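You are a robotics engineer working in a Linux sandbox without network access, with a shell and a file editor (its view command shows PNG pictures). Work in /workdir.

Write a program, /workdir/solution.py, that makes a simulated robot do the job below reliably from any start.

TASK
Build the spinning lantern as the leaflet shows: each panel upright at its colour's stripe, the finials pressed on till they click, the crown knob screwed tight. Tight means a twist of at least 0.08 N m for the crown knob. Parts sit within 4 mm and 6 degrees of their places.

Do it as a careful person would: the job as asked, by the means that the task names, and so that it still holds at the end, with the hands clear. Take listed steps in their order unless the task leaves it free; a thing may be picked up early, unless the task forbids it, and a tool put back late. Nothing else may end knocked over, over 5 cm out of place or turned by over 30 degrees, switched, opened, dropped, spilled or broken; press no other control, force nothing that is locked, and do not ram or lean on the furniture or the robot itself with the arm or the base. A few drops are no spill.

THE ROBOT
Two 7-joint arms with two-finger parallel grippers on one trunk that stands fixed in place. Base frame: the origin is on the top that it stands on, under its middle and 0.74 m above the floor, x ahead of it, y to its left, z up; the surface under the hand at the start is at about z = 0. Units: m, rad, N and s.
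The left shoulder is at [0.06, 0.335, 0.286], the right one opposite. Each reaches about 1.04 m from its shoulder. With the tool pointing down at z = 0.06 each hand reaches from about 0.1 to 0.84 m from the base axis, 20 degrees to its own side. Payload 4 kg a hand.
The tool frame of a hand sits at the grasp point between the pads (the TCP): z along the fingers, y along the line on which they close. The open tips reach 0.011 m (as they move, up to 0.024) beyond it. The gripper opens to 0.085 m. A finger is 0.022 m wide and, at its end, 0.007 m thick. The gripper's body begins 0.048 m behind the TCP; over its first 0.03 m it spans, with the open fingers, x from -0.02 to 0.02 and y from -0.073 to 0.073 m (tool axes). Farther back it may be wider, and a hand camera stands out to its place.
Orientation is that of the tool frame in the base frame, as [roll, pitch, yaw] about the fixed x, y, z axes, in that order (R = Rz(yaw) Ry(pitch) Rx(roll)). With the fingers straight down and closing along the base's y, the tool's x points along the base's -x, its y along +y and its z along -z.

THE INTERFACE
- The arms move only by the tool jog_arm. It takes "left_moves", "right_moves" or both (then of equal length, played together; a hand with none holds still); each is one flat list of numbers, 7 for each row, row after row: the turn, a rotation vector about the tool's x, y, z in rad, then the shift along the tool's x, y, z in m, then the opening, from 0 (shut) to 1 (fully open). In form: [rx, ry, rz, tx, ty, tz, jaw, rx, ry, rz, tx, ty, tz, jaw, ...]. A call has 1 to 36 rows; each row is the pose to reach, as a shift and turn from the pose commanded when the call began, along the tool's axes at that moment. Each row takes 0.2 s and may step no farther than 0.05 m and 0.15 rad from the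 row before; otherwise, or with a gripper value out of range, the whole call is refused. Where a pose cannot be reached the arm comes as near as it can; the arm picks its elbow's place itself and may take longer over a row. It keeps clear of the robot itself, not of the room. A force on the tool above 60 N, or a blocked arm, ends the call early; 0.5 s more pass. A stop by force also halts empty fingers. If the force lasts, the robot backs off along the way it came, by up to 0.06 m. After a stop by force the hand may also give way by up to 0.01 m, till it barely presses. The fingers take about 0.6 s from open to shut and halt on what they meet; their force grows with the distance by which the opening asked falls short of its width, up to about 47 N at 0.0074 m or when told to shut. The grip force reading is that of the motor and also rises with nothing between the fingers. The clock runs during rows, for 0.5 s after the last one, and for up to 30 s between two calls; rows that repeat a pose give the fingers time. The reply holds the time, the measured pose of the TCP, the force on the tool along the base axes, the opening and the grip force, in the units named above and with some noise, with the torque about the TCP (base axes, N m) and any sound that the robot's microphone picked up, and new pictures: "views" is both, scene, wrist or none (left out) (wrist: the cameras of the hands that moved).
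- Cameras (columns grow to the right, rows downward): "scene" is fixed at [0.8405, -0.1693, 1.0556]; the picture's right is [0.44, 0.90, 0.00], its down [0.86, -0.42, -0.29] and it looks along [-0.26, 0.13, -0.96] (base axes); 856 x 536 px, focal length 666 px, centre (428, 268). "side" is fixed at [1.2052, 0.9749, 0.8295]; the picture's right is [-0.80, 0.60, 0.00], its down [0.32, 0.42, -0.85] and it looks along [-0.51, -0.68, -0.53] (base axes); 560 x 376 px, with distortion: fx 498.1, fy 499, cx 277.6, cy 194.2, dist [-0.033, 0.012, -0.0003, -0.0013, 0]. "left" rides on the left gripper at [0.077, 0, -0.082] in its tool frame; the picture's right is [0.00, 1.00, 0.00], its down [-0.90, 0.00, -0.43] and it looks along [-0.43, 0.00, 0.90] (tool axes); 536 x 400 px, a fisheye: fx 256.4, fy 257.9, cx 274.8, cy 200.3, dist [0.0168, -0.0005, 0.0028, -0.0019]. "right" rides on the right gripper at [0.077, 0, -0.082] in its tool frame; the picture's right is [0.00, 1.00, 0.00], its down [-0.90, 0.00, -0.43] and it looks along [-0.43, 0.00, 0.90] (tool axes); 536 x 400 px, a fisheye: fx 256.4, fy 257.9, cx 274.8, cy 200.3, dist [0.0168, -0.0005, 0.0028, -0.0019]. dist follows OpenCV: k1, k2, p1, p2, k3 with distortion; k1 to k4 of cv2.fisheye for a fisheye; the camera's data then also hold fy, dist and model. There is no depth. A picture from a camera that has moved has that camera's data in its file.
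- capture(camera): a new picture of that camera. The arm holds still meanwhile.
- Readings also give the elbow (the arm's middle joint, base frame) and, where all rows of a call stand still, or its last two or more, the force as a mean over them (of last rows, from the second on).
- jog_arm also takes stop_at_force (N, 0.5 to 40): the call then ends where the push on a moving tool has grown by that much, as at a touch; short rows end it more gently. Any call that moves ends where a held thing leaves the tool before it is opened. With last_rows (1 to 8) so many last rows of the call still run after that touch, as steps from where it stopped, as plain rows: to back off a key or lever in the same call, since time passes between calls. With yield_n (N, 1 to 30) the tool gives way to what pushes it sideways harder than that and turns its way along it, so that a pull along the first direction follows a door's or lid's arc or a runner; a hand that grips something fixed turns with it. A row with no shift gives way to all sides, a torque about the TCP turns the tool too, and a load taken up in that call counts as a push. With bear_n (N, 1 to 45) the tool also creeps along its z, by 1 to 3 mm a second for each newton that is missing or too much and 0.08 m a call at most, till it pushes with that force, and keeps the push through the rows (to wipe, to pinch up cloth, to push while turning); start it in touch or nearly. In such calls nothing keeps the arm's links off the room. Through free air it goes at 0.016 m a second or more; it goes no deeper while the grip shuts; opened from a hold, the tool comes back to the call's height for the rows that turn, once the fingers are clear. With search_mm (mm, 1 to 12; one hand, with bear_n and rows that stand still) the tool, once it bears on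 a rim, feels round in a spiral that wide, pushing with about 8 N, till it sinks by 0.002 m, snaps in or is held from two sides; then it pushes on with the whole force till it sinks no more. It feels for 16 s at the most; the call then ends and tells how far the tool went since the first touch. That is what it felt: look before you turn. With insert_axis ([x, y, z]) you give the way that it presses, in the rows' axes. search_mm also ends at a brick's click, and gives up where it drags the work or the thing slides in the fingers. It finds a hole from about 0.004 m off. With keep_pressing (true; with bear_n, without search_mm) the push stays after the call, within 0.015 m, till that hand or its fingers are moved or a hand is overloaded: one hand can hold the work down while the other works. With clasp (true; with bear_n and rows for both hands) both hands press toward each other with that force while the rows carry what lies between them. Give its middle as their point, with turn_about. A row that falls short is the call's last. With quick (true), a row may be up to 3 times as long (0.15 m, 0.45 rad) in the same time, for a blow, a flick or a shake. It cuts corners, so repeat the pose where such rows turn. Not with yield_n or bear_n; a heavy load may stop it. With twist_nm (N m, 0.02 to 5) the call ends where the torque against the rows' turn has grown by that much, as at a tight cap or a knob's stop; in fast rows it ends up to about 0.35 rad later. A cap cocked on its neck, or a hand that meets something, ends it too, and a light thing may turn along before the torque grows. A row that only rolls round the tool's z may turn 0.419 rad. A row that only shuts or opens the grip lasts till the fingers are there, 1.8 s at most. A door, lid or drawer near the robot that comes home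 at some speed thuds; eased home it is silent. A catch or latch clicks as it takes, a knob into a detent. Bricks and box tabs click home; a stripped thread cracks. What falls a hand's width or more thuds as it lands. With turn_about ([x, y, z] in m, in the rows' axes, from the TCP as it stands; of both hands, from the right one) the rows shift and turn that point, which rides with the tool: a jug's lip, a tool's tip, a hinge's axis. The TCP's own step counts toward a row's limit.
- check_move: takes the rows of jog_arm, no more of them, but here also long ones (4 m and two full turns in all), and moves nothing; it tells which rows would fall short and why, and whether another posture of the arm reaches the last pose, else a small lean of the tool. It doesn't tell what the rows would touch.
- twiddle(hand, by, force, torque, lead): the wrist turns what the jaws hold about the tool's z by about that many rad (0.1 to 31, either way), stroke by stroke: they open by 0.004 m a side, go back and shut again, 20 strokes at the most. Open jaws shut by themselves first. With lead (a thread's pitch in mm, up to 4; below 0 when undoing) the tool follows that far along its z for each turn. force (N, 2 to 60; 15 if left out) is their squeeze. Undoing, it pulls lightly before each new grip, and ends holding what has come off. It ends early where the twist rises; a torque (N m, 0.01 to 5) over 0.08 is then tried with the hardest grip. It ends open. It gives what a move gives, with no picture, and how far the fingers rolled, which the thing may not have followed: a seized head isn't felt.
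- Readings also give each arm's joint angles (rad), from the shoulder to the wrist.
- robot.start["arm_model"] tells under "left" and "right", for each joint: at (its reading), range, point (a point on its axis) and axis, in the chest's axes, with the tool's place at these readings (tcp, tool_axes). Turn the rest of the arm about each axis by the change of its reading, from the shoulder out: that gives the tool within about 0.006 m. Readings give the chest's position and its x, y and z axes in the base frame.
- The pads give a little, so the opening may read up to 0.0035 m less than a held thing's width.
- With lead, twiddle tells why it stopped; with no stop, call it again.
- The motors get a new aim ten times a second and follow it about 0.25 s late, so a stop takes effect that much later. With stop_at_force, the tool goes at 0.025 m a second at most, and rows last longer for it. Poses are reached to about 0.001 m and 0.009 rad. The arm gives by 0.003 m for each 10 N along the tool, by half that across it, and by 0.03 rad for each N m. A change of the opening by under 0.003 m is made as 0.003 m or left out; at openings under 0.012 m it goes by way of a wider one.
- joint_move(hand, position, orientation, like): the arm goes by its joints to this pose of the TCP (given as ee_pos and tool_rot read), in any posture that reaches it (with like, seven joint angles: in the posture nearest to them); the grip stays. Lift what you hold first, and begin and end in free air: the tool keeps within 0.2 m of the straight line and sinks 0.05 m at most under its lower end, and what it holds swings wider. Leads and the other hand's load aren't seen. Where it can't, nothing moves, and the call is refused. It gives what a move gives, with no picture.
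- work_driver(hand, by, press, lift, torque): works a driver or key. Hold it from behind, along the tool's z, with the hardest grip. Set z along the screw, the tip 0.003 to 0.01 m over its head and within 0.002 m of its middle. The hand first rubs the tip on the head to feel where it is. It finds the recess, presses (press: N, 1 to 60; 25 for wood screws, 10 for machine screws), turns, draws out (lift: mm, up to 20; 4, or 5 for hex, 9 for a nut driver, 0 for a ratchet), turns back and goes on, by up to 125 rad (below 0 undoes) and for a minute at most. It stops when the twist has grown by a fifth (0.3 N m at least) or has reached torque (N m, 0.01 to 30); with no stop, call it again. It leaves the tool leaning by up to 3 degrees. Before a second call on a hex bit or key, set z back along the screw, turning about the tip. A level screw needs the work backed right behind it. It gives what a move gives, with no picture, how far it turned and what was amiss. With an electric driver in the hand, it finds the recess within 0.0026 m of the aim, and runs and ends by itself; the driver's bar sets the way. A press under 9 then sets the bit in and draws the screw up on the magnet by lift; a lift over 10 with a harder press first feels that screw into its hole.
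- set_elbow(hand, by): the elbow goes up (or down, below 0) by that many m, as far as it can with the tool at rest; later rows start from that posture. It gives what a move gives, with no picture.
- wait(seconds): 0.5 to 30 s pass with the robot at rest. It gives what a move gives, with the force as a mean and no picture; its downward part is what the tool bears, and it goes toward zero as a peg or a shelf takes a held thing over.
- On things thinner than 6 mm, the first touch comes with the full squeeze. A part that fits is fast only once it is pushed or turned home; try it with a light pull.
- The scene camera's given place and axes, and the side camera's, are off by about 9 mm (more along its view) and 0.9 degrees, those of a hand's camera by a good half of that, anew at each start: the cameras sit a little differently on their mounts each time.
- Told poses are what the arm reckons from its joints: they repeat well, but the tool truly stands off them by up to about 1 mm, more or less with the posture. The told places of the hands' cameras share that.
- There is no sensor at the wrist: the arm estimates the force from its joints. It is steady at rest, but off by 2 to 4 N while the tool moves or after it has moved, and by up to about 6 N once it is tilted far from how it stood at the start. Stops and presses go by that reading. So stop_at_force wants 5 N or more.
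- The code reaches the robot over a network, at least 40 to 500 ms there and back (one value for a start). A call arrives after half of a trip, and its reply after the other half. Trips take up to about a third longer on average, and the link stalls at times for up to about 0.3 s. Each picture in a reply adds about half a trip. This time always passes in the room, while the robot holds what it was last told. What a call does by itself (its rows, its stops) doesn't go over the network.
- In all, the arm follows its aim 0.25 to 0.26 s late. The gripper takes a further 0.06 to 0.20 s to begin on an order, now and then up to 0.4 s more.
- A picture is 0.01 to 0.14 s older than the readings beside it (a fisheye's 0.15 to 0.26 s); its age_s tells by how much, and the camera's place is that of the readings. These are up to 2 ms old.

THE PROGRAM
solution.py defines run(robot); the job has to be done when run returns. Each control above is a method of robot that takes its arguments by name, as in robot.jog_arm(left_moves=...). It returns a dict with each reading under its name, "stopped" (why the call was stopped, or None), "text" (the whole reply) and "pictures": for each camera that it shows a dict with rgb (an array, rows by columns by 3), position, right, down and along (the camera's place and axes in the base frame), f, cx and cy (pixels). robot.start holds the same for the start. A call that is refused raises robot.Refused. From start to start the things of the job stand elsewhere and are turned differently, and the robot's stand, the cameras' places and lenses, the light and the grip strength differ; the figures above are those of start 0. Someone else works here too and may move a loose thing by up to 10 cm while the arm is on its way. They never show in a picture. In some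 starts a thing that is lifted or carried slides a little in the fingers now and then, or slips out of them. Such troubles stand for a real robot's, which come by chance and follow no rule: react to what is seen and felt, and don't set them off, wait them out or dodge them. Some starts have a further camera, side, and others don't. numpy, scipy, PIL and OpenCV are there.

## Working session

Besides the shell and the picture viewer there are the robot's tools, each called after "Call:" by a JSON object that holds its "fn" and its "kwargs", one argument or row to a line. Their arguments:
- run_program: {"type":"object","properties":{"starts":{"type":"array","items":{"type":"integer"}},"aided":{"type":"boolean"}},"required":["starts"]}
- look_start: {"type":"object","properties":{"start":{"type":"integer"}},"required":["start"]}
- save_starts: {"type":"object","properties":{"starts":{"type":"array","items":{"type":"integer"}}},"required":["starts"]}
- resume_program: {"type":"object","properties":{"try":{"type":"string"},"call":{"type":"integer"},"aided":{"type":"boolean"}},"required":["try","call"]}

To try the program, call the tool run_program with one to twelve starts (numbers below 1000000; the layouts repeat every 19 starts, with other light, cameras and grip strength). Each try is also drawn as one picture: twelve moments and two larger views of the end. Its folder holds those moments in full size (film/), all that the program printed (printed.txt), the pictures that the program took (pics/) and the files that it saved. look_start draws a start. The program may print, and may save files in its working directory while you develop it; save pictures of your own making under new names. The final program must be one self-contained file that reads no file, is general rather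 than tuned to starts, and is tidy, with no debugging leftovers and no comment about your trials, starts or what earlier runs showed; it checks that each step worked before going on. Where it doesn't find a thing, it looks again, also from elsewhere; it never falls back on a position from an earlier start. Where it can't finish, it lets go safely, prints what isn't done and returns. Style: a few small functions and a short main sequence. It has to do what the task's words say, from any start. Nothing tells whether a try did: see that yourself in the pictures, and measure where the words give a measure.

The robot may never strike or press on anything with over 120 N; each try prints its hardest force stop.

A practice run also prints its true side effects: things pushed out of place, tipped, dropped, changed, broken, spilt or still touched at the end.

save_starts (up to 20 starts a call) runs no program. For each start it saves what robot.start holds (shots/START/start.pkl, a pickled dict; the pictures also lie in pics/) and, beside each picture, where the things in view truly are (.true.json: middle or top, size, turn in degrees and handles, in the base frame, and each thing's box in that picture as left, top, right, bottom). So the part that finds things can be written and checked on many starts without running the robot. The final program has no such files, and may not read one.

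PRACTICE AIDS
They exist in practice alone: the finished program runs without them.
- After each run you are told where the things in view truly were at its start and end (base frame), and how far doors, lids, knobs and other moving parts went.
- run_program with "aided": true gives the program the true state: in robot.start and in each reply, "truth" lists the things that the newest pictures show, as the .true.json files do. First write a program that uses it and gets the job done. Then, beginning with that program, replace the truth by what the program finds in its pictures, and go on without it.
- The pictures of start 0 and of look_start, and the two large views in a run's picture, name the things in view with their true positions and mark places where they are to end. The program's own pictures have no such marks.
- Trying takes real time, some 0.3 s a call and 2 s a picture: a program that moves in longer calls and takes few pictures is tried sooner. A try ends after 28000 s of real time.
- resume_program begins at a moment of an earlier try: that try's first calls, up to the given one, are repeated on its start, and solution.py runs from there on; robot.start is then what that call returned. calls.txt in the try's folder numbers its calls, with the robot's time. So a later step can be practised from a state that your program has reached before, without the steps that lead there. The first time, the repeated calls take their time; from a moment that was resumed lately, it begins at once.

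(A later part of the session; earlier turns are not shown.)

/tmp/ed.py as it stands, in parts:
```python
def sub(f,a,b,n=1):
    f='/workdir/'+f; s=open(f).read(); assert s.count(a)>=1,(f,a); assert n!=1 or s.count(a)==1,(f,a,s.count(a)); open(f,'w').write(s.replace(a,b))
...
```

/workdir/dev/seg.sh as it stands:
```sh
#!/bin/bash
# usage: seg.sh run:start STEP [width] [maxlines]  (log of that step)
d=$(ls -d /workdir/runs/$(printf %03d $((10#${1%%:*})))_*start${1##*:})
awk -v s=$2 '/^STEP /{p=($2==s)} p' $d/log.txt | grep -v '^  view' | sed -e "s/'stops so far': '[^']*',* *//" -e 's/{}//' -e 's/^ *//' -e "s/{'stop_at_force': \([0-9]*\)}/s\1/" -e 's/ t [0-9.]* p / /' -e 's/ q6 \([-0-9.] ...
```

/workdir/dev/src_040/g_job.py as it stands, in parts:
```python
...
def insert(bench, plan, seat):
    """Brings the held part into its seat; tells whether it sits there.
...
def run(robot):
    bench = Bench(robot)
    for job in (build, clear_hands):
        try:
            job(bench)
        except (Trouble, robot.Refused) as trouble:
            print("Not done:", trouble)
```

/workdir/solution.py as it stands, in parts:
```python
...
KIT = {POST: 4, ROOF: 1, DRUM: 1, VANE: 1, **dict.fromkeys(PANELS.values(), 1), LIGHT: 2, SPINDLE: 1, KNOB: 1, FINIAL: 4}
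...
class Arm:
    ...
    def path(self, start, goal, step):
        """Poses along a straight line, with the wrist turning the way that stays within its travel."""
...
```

```bash
cd /workdir; grep calibrated runs/040_start117/log.txt; dev/seg.sh 40:117 3 170 200 | grep -E 'fit |offsets|height|change|PICK' | cut -c1-170; echo; dev/seg.sh 40:117 5 170 200 | grep -E 'fit |offsets|height|change|PICK' | cut -c1-170
```

```text
calibrated right [555.3 3.6 0.0 | 0.0 0.0 25.0] 0.9433617045260363 [0.8 -7.1 1.1 | 0.0 0.6 -0.3]
calibrated left [555.3 3.8 0.0 | 0.0 -0.0 24.9] 0.9233493772839427 [3.1 -0.6 3.6 | -0.5 -0.2 -0.2]
PICK drum right cost 0.03 grip [0.0 0.0 27.7 | 166.3 68.9 -0.0] open 68 own 0.0 hold [0.0 0.0 27.7 | 166.3 68.9 -0.0] at [581.2 -187.0 8.2 | -0.3 -0.2 -5.2] goal [555.9 3
fit sight drum v31 sup 0.91/262 d [-1.2 -0.1 -0.3 | -0.4 1.2 2.2] at [580.0 -186.9 7.9 | -0.6 1.1 -3.0]
fit both drum v31 sup 0.82/704 d [-0.9 0.2 -0.0 | -0.0 1.1 1.2] at [580.3 -186.7 8.2 | -0.3 0.9 -4.0]
fit lantern plinth v32 sup 0.92/413 d [-0.3 0.2 -0.5 | -0.0 -0.0 0.2] at [555.5 4.0 0.0 | -0.0 -0.0 25.1]
fit lantern plinth v33 sup 0.93/286 d [-0.7 0.2 -0.0 | 0.0 -0.0 -0.2] at [554.9 3.9 0.0 | 0.0 -0.0 24.8]
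fit load drum v32 sup 0.68/360 d [-1.4 -0.9 -1.5 | -0.5 0.3 0.0] at [527.5 -19.5 162.7 | -0.4 0.5 -5.3]
fit load drum v33 sup 0.68/360 d [-1.4 -0.9 -1.5 | -0.5 0.3 0.0] at [527.5 -19.5 162.7 | -0.4 0.5 -5.3]
in hand change [-1.4 -0.4 1.4 | -0.1 -0.6 -0.0]
fit host spindle v32 sup 0.64/112 d [-0.2 0.3 0.0 | -0.1 -0.0 -0.0] at [555.2 4.2 8.5 | -0.1 -0.1 25.1]
fit host spindle v33 sup 0.64/112 d [-0.2 0.3 0.0 | -0.1 -0.0 -0.0] at [555.2 4.2 8.5 | -0.1 -0.1 25.1]
offsets [[-0.5, 0.4, 0.0]]
r #130 play26 s8 [0.5566 0.0049 0.1552] gap 0.0555 16.4 F [-1.9  0.6  1.9] q 1.2 0.2 0.08 TOUCH row 10 {'stopped in row 10 (right hand)': "the force on the tool changed b
height 54.9 lateral [0.1446 0.6453]
fit lantern plinth v34 sup 0.91/332 d [0.3 -0.5 0.2 | 0.0 0.0 0.0] at [556.0 3.6 0.2 | -0.0 -0.0 25.1]
fit lantern plinth v35 sup 0.96/240 d [-0.7 0.6 -0.2 | 0.0 -0.0 -0.3] at [555.1 3.9 0.0 | 0.0 -0.0 24.8]
fit load drum v34 sup 0.75/345 d [0.1 -0.0 -0.0 | 0.0 -0.1 0.0] at [555.7 4.6 125.9 | -0.1 -0.1 -4.7]
fit load drum v35 sup 0.75/345 d [0.1 -0.0 -0.0 | 0.0 -0.1 0.0] at [555.7 4.6 125.9 | -0.1 -0.1 -4.7]
in hand change [0.0 0.0 0.0 | -0.1 0.1 -0.0]
! caught; now height 54.7
fit lantern plinth v36 sup 0.91/409 d [-0.1 0.3 -0.1 | -0.0 0.0 -0.0] at [555.8 3.8 0.2 | -0.0 0.0 25.1]
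fit lantern plinth v37 sup 0.93/286 d [-0.6 0.4 -0.1 | 0.0 -0.0 -0.3] at [555.1 3.9 0.0 | 0.0 -0.0 24.8]
fit load drum v36 sup 0.69/360 d [-0.3 -0.2 -0.1 | -0.1 0.2 0.0] at [529.2 -18.6 163.2 | -0.2 0.2 -4.7]
fit load drum v37 sup 0.69/360 d [-0.3 -0.2 -0.1 | -0.1 0.2 0.0] at [529.2 -18.6 163.2 | -0.2 0.2 -4.7]
in hand change [-0.3 -0.0 0.1 | 0.1 -0.2 -0.0]
fit host spindle v36 sup 0.64/112 d [-0.3 0.3 -0.0 | -0.2 -0.0 -0.0] at [555.4 3.9 8.7 | -0.2 -0.1 25.1]
fit host spindle v37 sup 0.64/112 d [-0.3 0.3 -0.0 | -0.2 -0.0 -0.0] at [555.4 3.9 8.7 | -0.2 -0.1 25.1]
offsets [[-0.6, 0.6, -0.0]]
r #139 play26 s8 [0.5569 0.0045 0.1553] gap 0.0555 16.4 F [0.1 0.9 3.2] q 1.2 0.2 0.08 TOUCH row 10 {'stopped in row 10 (right hand)': "the force on the tool changed by a
height 54.7 lateral [0.0246 0.2895]
fit lantern plinth v38 sup 0.92/326 d [0.1 0.1 0.1 | 0.0 -0.0 0.0] at [555.8 4.0 0.2 | -0.0 0.0 25.1]
fit lantern plinth v39 sup 0.95/241 d [-0.7 0.3 -0.2 | 0.0 -0.0 -0.3] at [555.1 3.9 0.0 | 0.0 0.0 24.8]
fit load drum v38 sup 0.76/345 d [0.2 0.1 0.1 | 0.1 -0.1 0.0] at [556.2 4.4 125.9 | 0.4 -0.4 -5.2]
fit load drum v39 sup 0.76/345 d [0.2 0.1 0.1 | 0.1 -0.1 0.0] at [556.2 4.4 125.9 | 0.4 -0.4 -5.2]
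in hand change [0.2 0.0 -0.1 | -0.1 0.2 -0.0]
! caught; now height 54.7
fit lantern plinth v40 sup 0.92/408 d [-0.2 -0.1 -0.2 | -0.0 0.0 -0.0] at [555.7 3.8 0.1 | -0.0 -0.0 25.1]
fit lantern plinth v41 sup 0.93/286 d [-0.5 0.4 -0.1 | 0.0 -0.0 -0.3] at [555.1 3.9 0.0 | 0.0 -0.0 24.8]
fit load drum v40 sup 0.69/361 d [-0.2 -0.1 -0.0 | -0.1 0.2 0.0] at [529.4 -18.8 162.6 | -0.1 0.1 -5.2]
fit load drum v41 sup 0.69/361 d [-0.2 -0.1 -0.0 | -0.1 0.2 0.0] at [529.4 -18.8 162.6 | -0.1 0.1 -5.2]
in hand change [-0.1 -0.0 0.0 | 0.1 -0.2 -0.0]
fit host spindle v40 sup 0.65/112 d [-0.2 -0.0 -0.0 | -0.3 -0.1 0.0] at [555.6 3.7 8.6 | -0.3 -0.1 25.1]
fit host spindle v41 sup 0.65/112 d [-0.2 -0.0 -0.0 | -0.3 -0.1 0.0] at [555.6 3.7 8.6 | -0.3 -0.1 25.1]
offsets [[-0.5, 0.4, -0.0]]
r #148 play26 s8 [0.5578 0.0046 0.1553] gap 0.0555 16.3 F [-1.1 -0.1  2.5] q 1.2 0.2 0.06 TOUCH row 11 {'stopped in row 11 (right hand)': "the force on the tool changed b
height 54.8 lateral [1.0445 0.4587]
fit lantern plinth v42 sup 0.92/324 d [-0.1 -0.1 0.2 | 0.0 0.0 0.0] at [555.7 3.6 0.2 | -0.0 0.0 25.1]
fit lantern plinth v43 sup 0.95/241 d [-0.4 0.5 -0.2 | 0.0 -0.0 -0.3] at [555.1 3.9 0.0 | 0.0 0.0 24.8]
fit load drum v42 sup 0.76/345 d [0.1 0.0 0.0 | 0.0 -0.1 0.0] at [556.8 4.2 125.9 | -0.1 0.0 -4.6]
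fit load drum v43 sup 0.76/345 d [0.1 0.0 0.0 | 0.0 -0.1 0.0] at [556.8 4.2 125.9 | -0.1 0.0 -4.6]
in hand change [0.1 0.0 -0.0 | -0.0 0.1 -0.0]
! caught; now height 54.7
fit lantern plinth v44 sup 0.91/410 d [-0.1 0.1 -0.1 | -0.0 0.0 -0.0] at [555.6 3.7 0.1 | -0.0 0.0 25.1]
fit lantern plinth v45 sup 0.93/286 d [-0.3 0.4 -0.1 | 0.0 -0.0 -0.3] at [555.1 3.9 0.0 | 0.0 -0.0 24.8]
fit load drum v44 sup 0.69/361 d [-0.2 -0.1 -0.1 | 0.0 0.2 0.0] at [528.6 -19.0 163.0 | -0.0 0.2 -4.6]
fit load drum v45 sup 0.69/361 d [-0.2 -0.1 -0.1 | 0.0 0.2 0.0] at [528.6 -19.0 163.0 | -0.0 0.2 -4.6]
in hand change [-0.2 -0.0 0.1 | 0.1 -0.1 -0.0]
fit host spindle v44 sup 0.64/112 d [-0.2 0.3 -0.0 | -0.1 -0.0 0.0] at [555.2 3.9 8.6 | -0.1 -0.1 25.1]
fit host spindle v45 sup 0.64/112 d [-0.2 0.3 -0.0 | -0.1 -0.0 0.0] at [555.2 3.9 8.6 | -0.1 -0.1 25.1]
offsets [[-0.6, 0.4, -0.0]]
r #157 play26 s8 [0.5574 0.0049 0.0991] gap 0.0555 16.5 F [-0.9 -0.1  2.7] q 1.1 0.2 0.05 TOUCH row 26 {'stopped in row 26 (right hand)': "the force on the tool changed b
height -1.5 lateral [0.7354 0.7973]
fit lantern plinth v46 sup 0.95/311 d [0.2 0.0 0.1 | 0.0 -0.0 0.0] at [555.8 3.8 0.3 | -0.0 -0.0 25.1]
fit lantern plinth v47 sup 0.98/184 d [-0.6 0.5 -0.2 | 0.0 -0.0 -0.3] at [555.1 4.0 0.0 | 0.0 -0.0 24.8]
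fit placed drum v46 sup 0.84/318 d [-0.4 0.4 -0.1 | 0.1 0.9 0.4] at [555.2 4.0 71.1 | -0.1 0.9 25.5]
fit placed drum v47 sup 0.84/318 d [-0.4 0.4 -0.1 | 0.1 0.9 0.4] at [555.2 4.0 71.1 | -0.1 0.9 25.5]

PICK post left cost 0.44 grip [-2.8 0.0 111.9 | 179.3 -0.0 15.7] open 30 own 0.1 hold [-2.8 0.0 111.9 | 179.3 -0.0 15.7] at [668.6 169.4 10.0 | 0.2 0.1 -0.2] goal [628.9 
fit sight post v53 sup 0.77/80 d [0.6 1.2 0.0 | 0.2 -0.7 0.0] at [669.2 170.5 10.0 | 0.4 -0.6 -0.2]
fit both post v53 sup 0.76/227 d [0.5 0.5 0.0 | -0.0 -0.2 0.1] at [669.1 169.9 10.0 | 0.1 -0.1 -0.1]
fit lantern plinth v54 sup 0.86/245 d [0.1 0.1 -0.0 | 0.0 0.0 -0.3] at [555.8 3.9 0.0 | 0.0 0.0 24.9]
fit lantern plinth v55 sup 0.80/310 d [-0.8 -0.3 -0.2 | -0.0 -0.0 0.2] at [555.2 3.3 -0.2 | 0.0 -0.0 25.1]
fit load post v54 sup 0.87/177 d [-0.4 0.3 1.1 | 0.3 -0.1 -0.2] at [614.4 10.1 153.1 | 0.5 -0.5 -65.1]
fit load post v55 sup 0.87/177 d [-0.4 0.3 1.1 | 0.3 -0.1 -0.2] at [614.4 10.1 153.1 | 0.5 -0.5 -65.1]
in hand change [-0.6 0.2 -1.1 | 0.3 0.1 0.2]
offsets []
l #192 play17 s8 [ 0.6285 -0.0206  0.136 ] gap 0.0179 26.9 F [-0.7  0.3 -1. ] q 1.1 0.5 0.28 TOUCH row 11 {'stopped in row 11 (left hand)': "the force on the tool changed
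height 15.0 lateral [ 0.4725 -0.3232]
fit lantern plinth v56 sup 0.85/202 d [-1.4 0.2 -0.1 | 0.0 -0.0 0.3] at [554.4 3.5 -0.0 | 0.0 -0.0 25.2]
fit lantern plinth v57 sup 0.80/309 d [1.4 -0.4 -0.1 | -0.0 -0.0 -0.2] at [555.9 3.7 -0.1 | 0.0 -0.0 24.9]
fit load post v56 sup 0.88/149 d [-0.9 -0.1 0.1 | -0.0 0.7 0.0] at [629.0 -22.5 25.2 | 0.3 0.5 -65.0]
fit load post v57 sup 0.88/149 d [-0.9 -0.1 0.1 | -0.0 0.7 0.0] at [629.0 -22.5 25.2 | 0.3 0.5 -65.0]
in hand change [0.2 0.0 -0.1 | -0.0 -0.7 -0.0]
! caught; now height 15.2
fit lantern plinth v58 sup 0.86/243 d [2.1 -0.3 0.1 | -0.0 0.0 -0.2] at [556.4 4.1 0.0 | 0.0 0.0 25.0]
fit lantern plinth v59 sup 0.80/309 d [-0.8 0.2 -0.2 | -0.0 -0.0 0.1] at [555.7 3.9 -0.1 | 0.0 -0.0 25.1]
fit load post v58 sup 0.90/181 d [-0.1 -0.3 0.2 | -0.1 0.1 0.0] at [612.4 9.2 152.5 | 0.2 0.4 -64.6]
fit load post v59 sup 0.90/181 d [-0.1 -0.3 0.2 | -0.1 0.1 0.0] at [612.4 9.2 152.5 | 0.2 0.4 -64.6]
in hand change [0.1 0.1 -0.2 | -0.1 -0.1 -0.0]
offsets []
l #201 play17 s8 [ 0.6281 -0.0195  0.1356] gap 0.0179 26.3 F [-0.8  0.3 -0.6] q 1.1 0.5 0.27 TOUCH row 11 {'stopped in row 11 (left hand)': "the force on the tool changed
height 15.0 lateral [-0.4324 -0.0148]
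fit lantern plinth v60 sup 0.84/202 d [-1.8 0.4 -0.1 | 0.0 -0.0 -0.1] at [554.6 3.6 -0.0 | 0.0 0.0 24.9]
fit lantern plinth v61 sup 0.78/309 d [0.8 -0.5 -0.1 | -0.0 -0.0 -0.0] at [555.5 3.5 -0.1 | 0.0 -0.0 24.9]
fit load post v60 sup 0.86/152 d [0.2 0.3 0.1 | 0.1 -0.0 0.1] at [629.3 -23.0 25.2 | -0.1 -0.1 -64.9]
fit load post v61 sup 0.86/152 d [0.2 0.3 0.1 | 0.1 -0.0 0.1] at [629.3 -23.0 25.2 | -0.1 -0.1 -64.9]
in hand change [0.1 -0.0 -0.1 | 0.1 0.0 -0.1]
! caught; now height 15.2
fit lantern plinth v62 sup 0.86/243 d [1.4 -0.5 0.0 | -0.0 0.0 0.1] at [556.2 3.8 0.0 | 0.0 0.0 25.0]
fit lantern plinth v63 sup 0.80/309 d [-0.7 0.0 -0.1 | -0.0 -0.0 -0.1] at [555.5 3.5 -0.1 | 0.0 -0.0 25.0]
fit load post v62 sup 0.90/181 d [-0.5 -0.2 -0.1 | -0.1 0.2 -0.0] at [612.5 9.0 152.8 | 0.1 0.2 -65.0]
fit load post v63 sup 0.90/181 d [-0.5 -0.2 -0.1 | -0.1 0.2 -0.0] at [612.5 9.0 152.8 | 0.1 0.2 -65.0]
in hand change [-0.2 0.0 0.1 | -0.1 -0.2 0.0]
offsets []
l #210 play19 s8 [ 0.6294 -0.0197  0.1378] gap 0.0179 27.0 F [-1.1 -0.4  1.6] q 1.1 0.5 0.27 TOUCH row 10 {'stopped in row 10 (left hand)': "the force on the tool changed
height 17.3 lateral [1.1426 0.0033]
fit lantern plinth v64 sup 0.86/195 d [-1.8 0.8 -0.0 | 0.0 -0.0 -0.1] at [554.2 3.7 -0.0 | 0.0 -0.0 24.9]
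fit lantern plinth v65 sup 0.79/309 d [1.0 -0.7 -0.1 | -0.0 -0.0 0.0] at [555.5 3.5 -0.1 | 0.0 -0.0 24.9]
fit load post v64 sup 0.89/151 d [0.2 0.2 0.0 | 0.1 -0.0 0.0] at [630.8 -23.0 27.3 | 0.0 -0.2 -65.0]
fit load post v65 sup 0.89/151 d [0.2 0.2 0.0 | 0.1 -0.0 0.0] at [630.8 -23.0 27.3 | 0.0 -0.2 -65.0]
in hand change [0.1 -0.0 -0.0 | 0.1 0.0 -0.0]
! caught; now height 17.4
fit lantern plinth v66 sup 0.86/244 d [1.8 -0.4 0.1 | -0.0 0.0 0.0] at [556.0 4.1 0.1 | 0.0 0.0 24.9]
fit lantern plinth v67 sup 0.81/309 d [-0.3 -0.3 -0.2 | -0.0 -0.0 0.0] at [555.9 3.7 -0.1 | 0.0 -0.0 25.0]
fit load post v66 sup 0.89/181 d [-0.3 -0.3 -0.0 | -0.1 0.1 -0.1] at [611.9 9.0 153.9 | 0.1 0.2 -65.1]
fit load post v67 sup 0.89/181 d [-0.3 -0.3 -0.0 | -0.1 0.1 -0.1] at [611.9 9.0 153.9 | 0.1 0.2 -65.1]
in hand change [-0.1 0.0 0.0 | -0.1 -0.1 0.1]
offsets []
l #219 play17 s8 [ 0.6277 -0.0198  0.1207] gap 0.0179 26.7 F [-1.3  0.3  1.3] q 1.0 0.5 0.26 TOUCH row 17 {'stopped in row 17 (left hand)': "the force on the tool changed
height 0.1 lateral [-0.3984 -0.2793]
fit lantern plinth v68 sup 0.88/246 d [-0.4 -0.0 0.1 | 0.0 0.0 -0.1] at [555.7 3.9 0.2 | 0.0 0.0 24.9]
fit lantern plinth v69 sup 0.79/309 d [-0.4 -0.3 -0.3 | -0.0 -0.0 0.0] at [555.5 3.5 -0.1 | 0.0 -0.0 24.9]
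fit placed post v68 sup 0.85/154 d [0.9 0.1 -0.4 | 0.0 -0.5 -0.2] at [629.5 -22.4 9.8 | 0.1 -0.4 24.7]
fit placed post v69 sup 0.85/154 d [0.9 0.1 -0.4 | 0.0 -0.5 -0.2] at [629.5 -22.4 9.8 | 0.1 -0.4 24.7]
```

```bash
cd /workdir; ls runs/040_start107/film | head -20; python3 - <<'E'
from PIL import Image
import glob
ims=[]
for s in range(107,119):
    im=Image.open(f'/workdir/runs/040_start{s}/film.png'); 
    ims.append(im.crop((960,400,1280,600)).resize((480,300),Image.LANCZOS))
W=Image.new('RGB',(480*3,300*4))
for i,im in enumerate(ims): W.paste(im,(i%3*480,i//3*300))
W.save('/tmp/a.png')
E
```

```text
00_0s.png
01_35s.png
02_72s.png
03_141s.png
04_206s.png
05_287s.png
06_357s.png
07_495s.png
08_686s.png
09_849s.png
10_1033s.png
11_1159s.png
```

View /tmp/a.png

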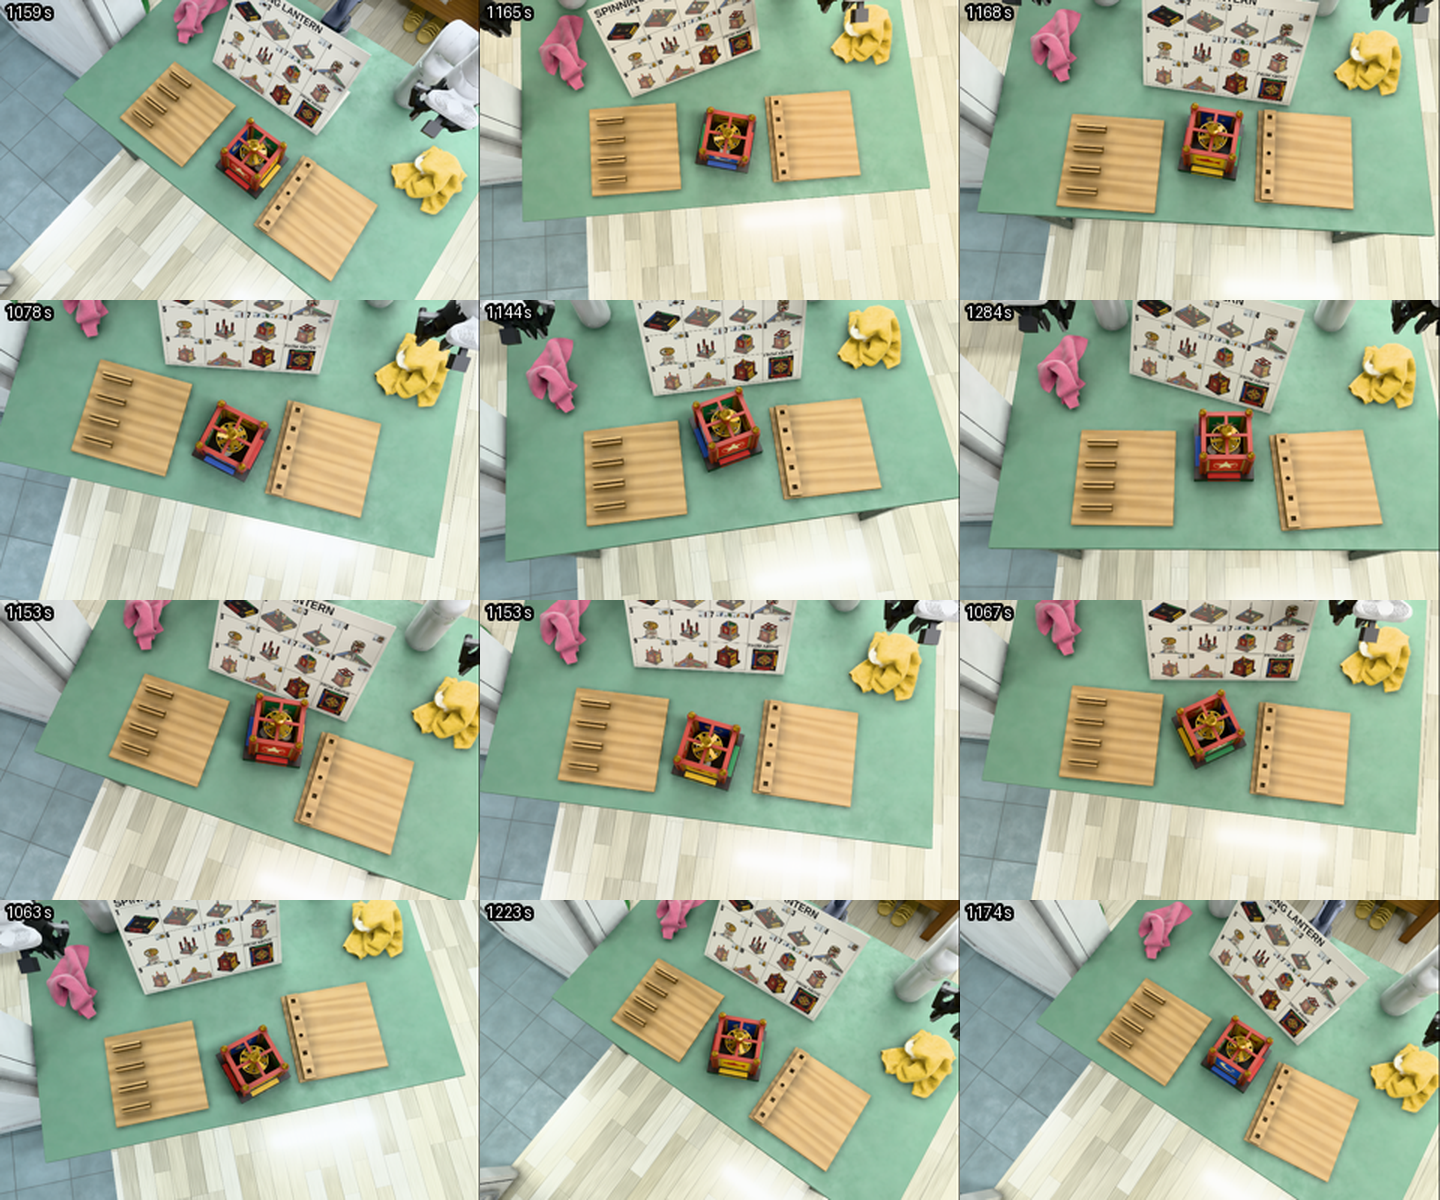

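```bash
cd /workdir; python3 - <<'E'
import sys; sys.path.insert(0,'/tmp')
from ed import *
sub('src/g_job.py','''            print("Not done:", trouble)
''','''            print("Not done:", trouble)
    for part, count in KIT.items():
        fitted = sum(thing.part is part for thing in bench.built)
        if fitted < count:
            print(f"Not fitted: {part.name} ({count - fitted} of {count})")
''')
E
dev/build.sh final; tail -32 solution.py; grep -c DBG solution.py; grep -nE '\bopen\(|pickle|import os|import time' solution.py; rm -rf dev/src_041; cp -r src dev/src_041; cp solution.py dev/final_041.py
```

```text
1822 solution.py
    finials = [Seat(FINIAL, raised(post.pose, 132.5 * MM), 10, [post]) for post in posts]
    return [*lights, spindle, drum, vane, *posts, *panels, roof, *finials, Seat(KNOB, shift(z=156.2 * MM + THREAD), 4.3, [roof])]


def build(bench):
    bench.survey()
    for seat in leaflet(bench):
        if seat.part is ROOF:
            centre_vane(bench, next(thing for thing in bench.built if thing.part is VANE))
        mount(bench, seat)


def clear_hands(bench):
    for arm in bench.arms:
        if arm.load:
            with suppress(Slip):
                put_back(bench, arm)
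            arm.load = None
    bench.park()


def run(robot):
    bench = Bench(robot)
    for job in (build, clear_hands):
        try:
            job(bench)
        except (Trouble, robot.Refused) as trouble:
            print("Not done:", trouble)
    for part, count in KIT.items():
        fitted = sum(thing.part is part for thing in bench.built)
        if fitted < count:
            print(f"Not fitted: {part.name} ({count - fitted} of {count})")
0
```

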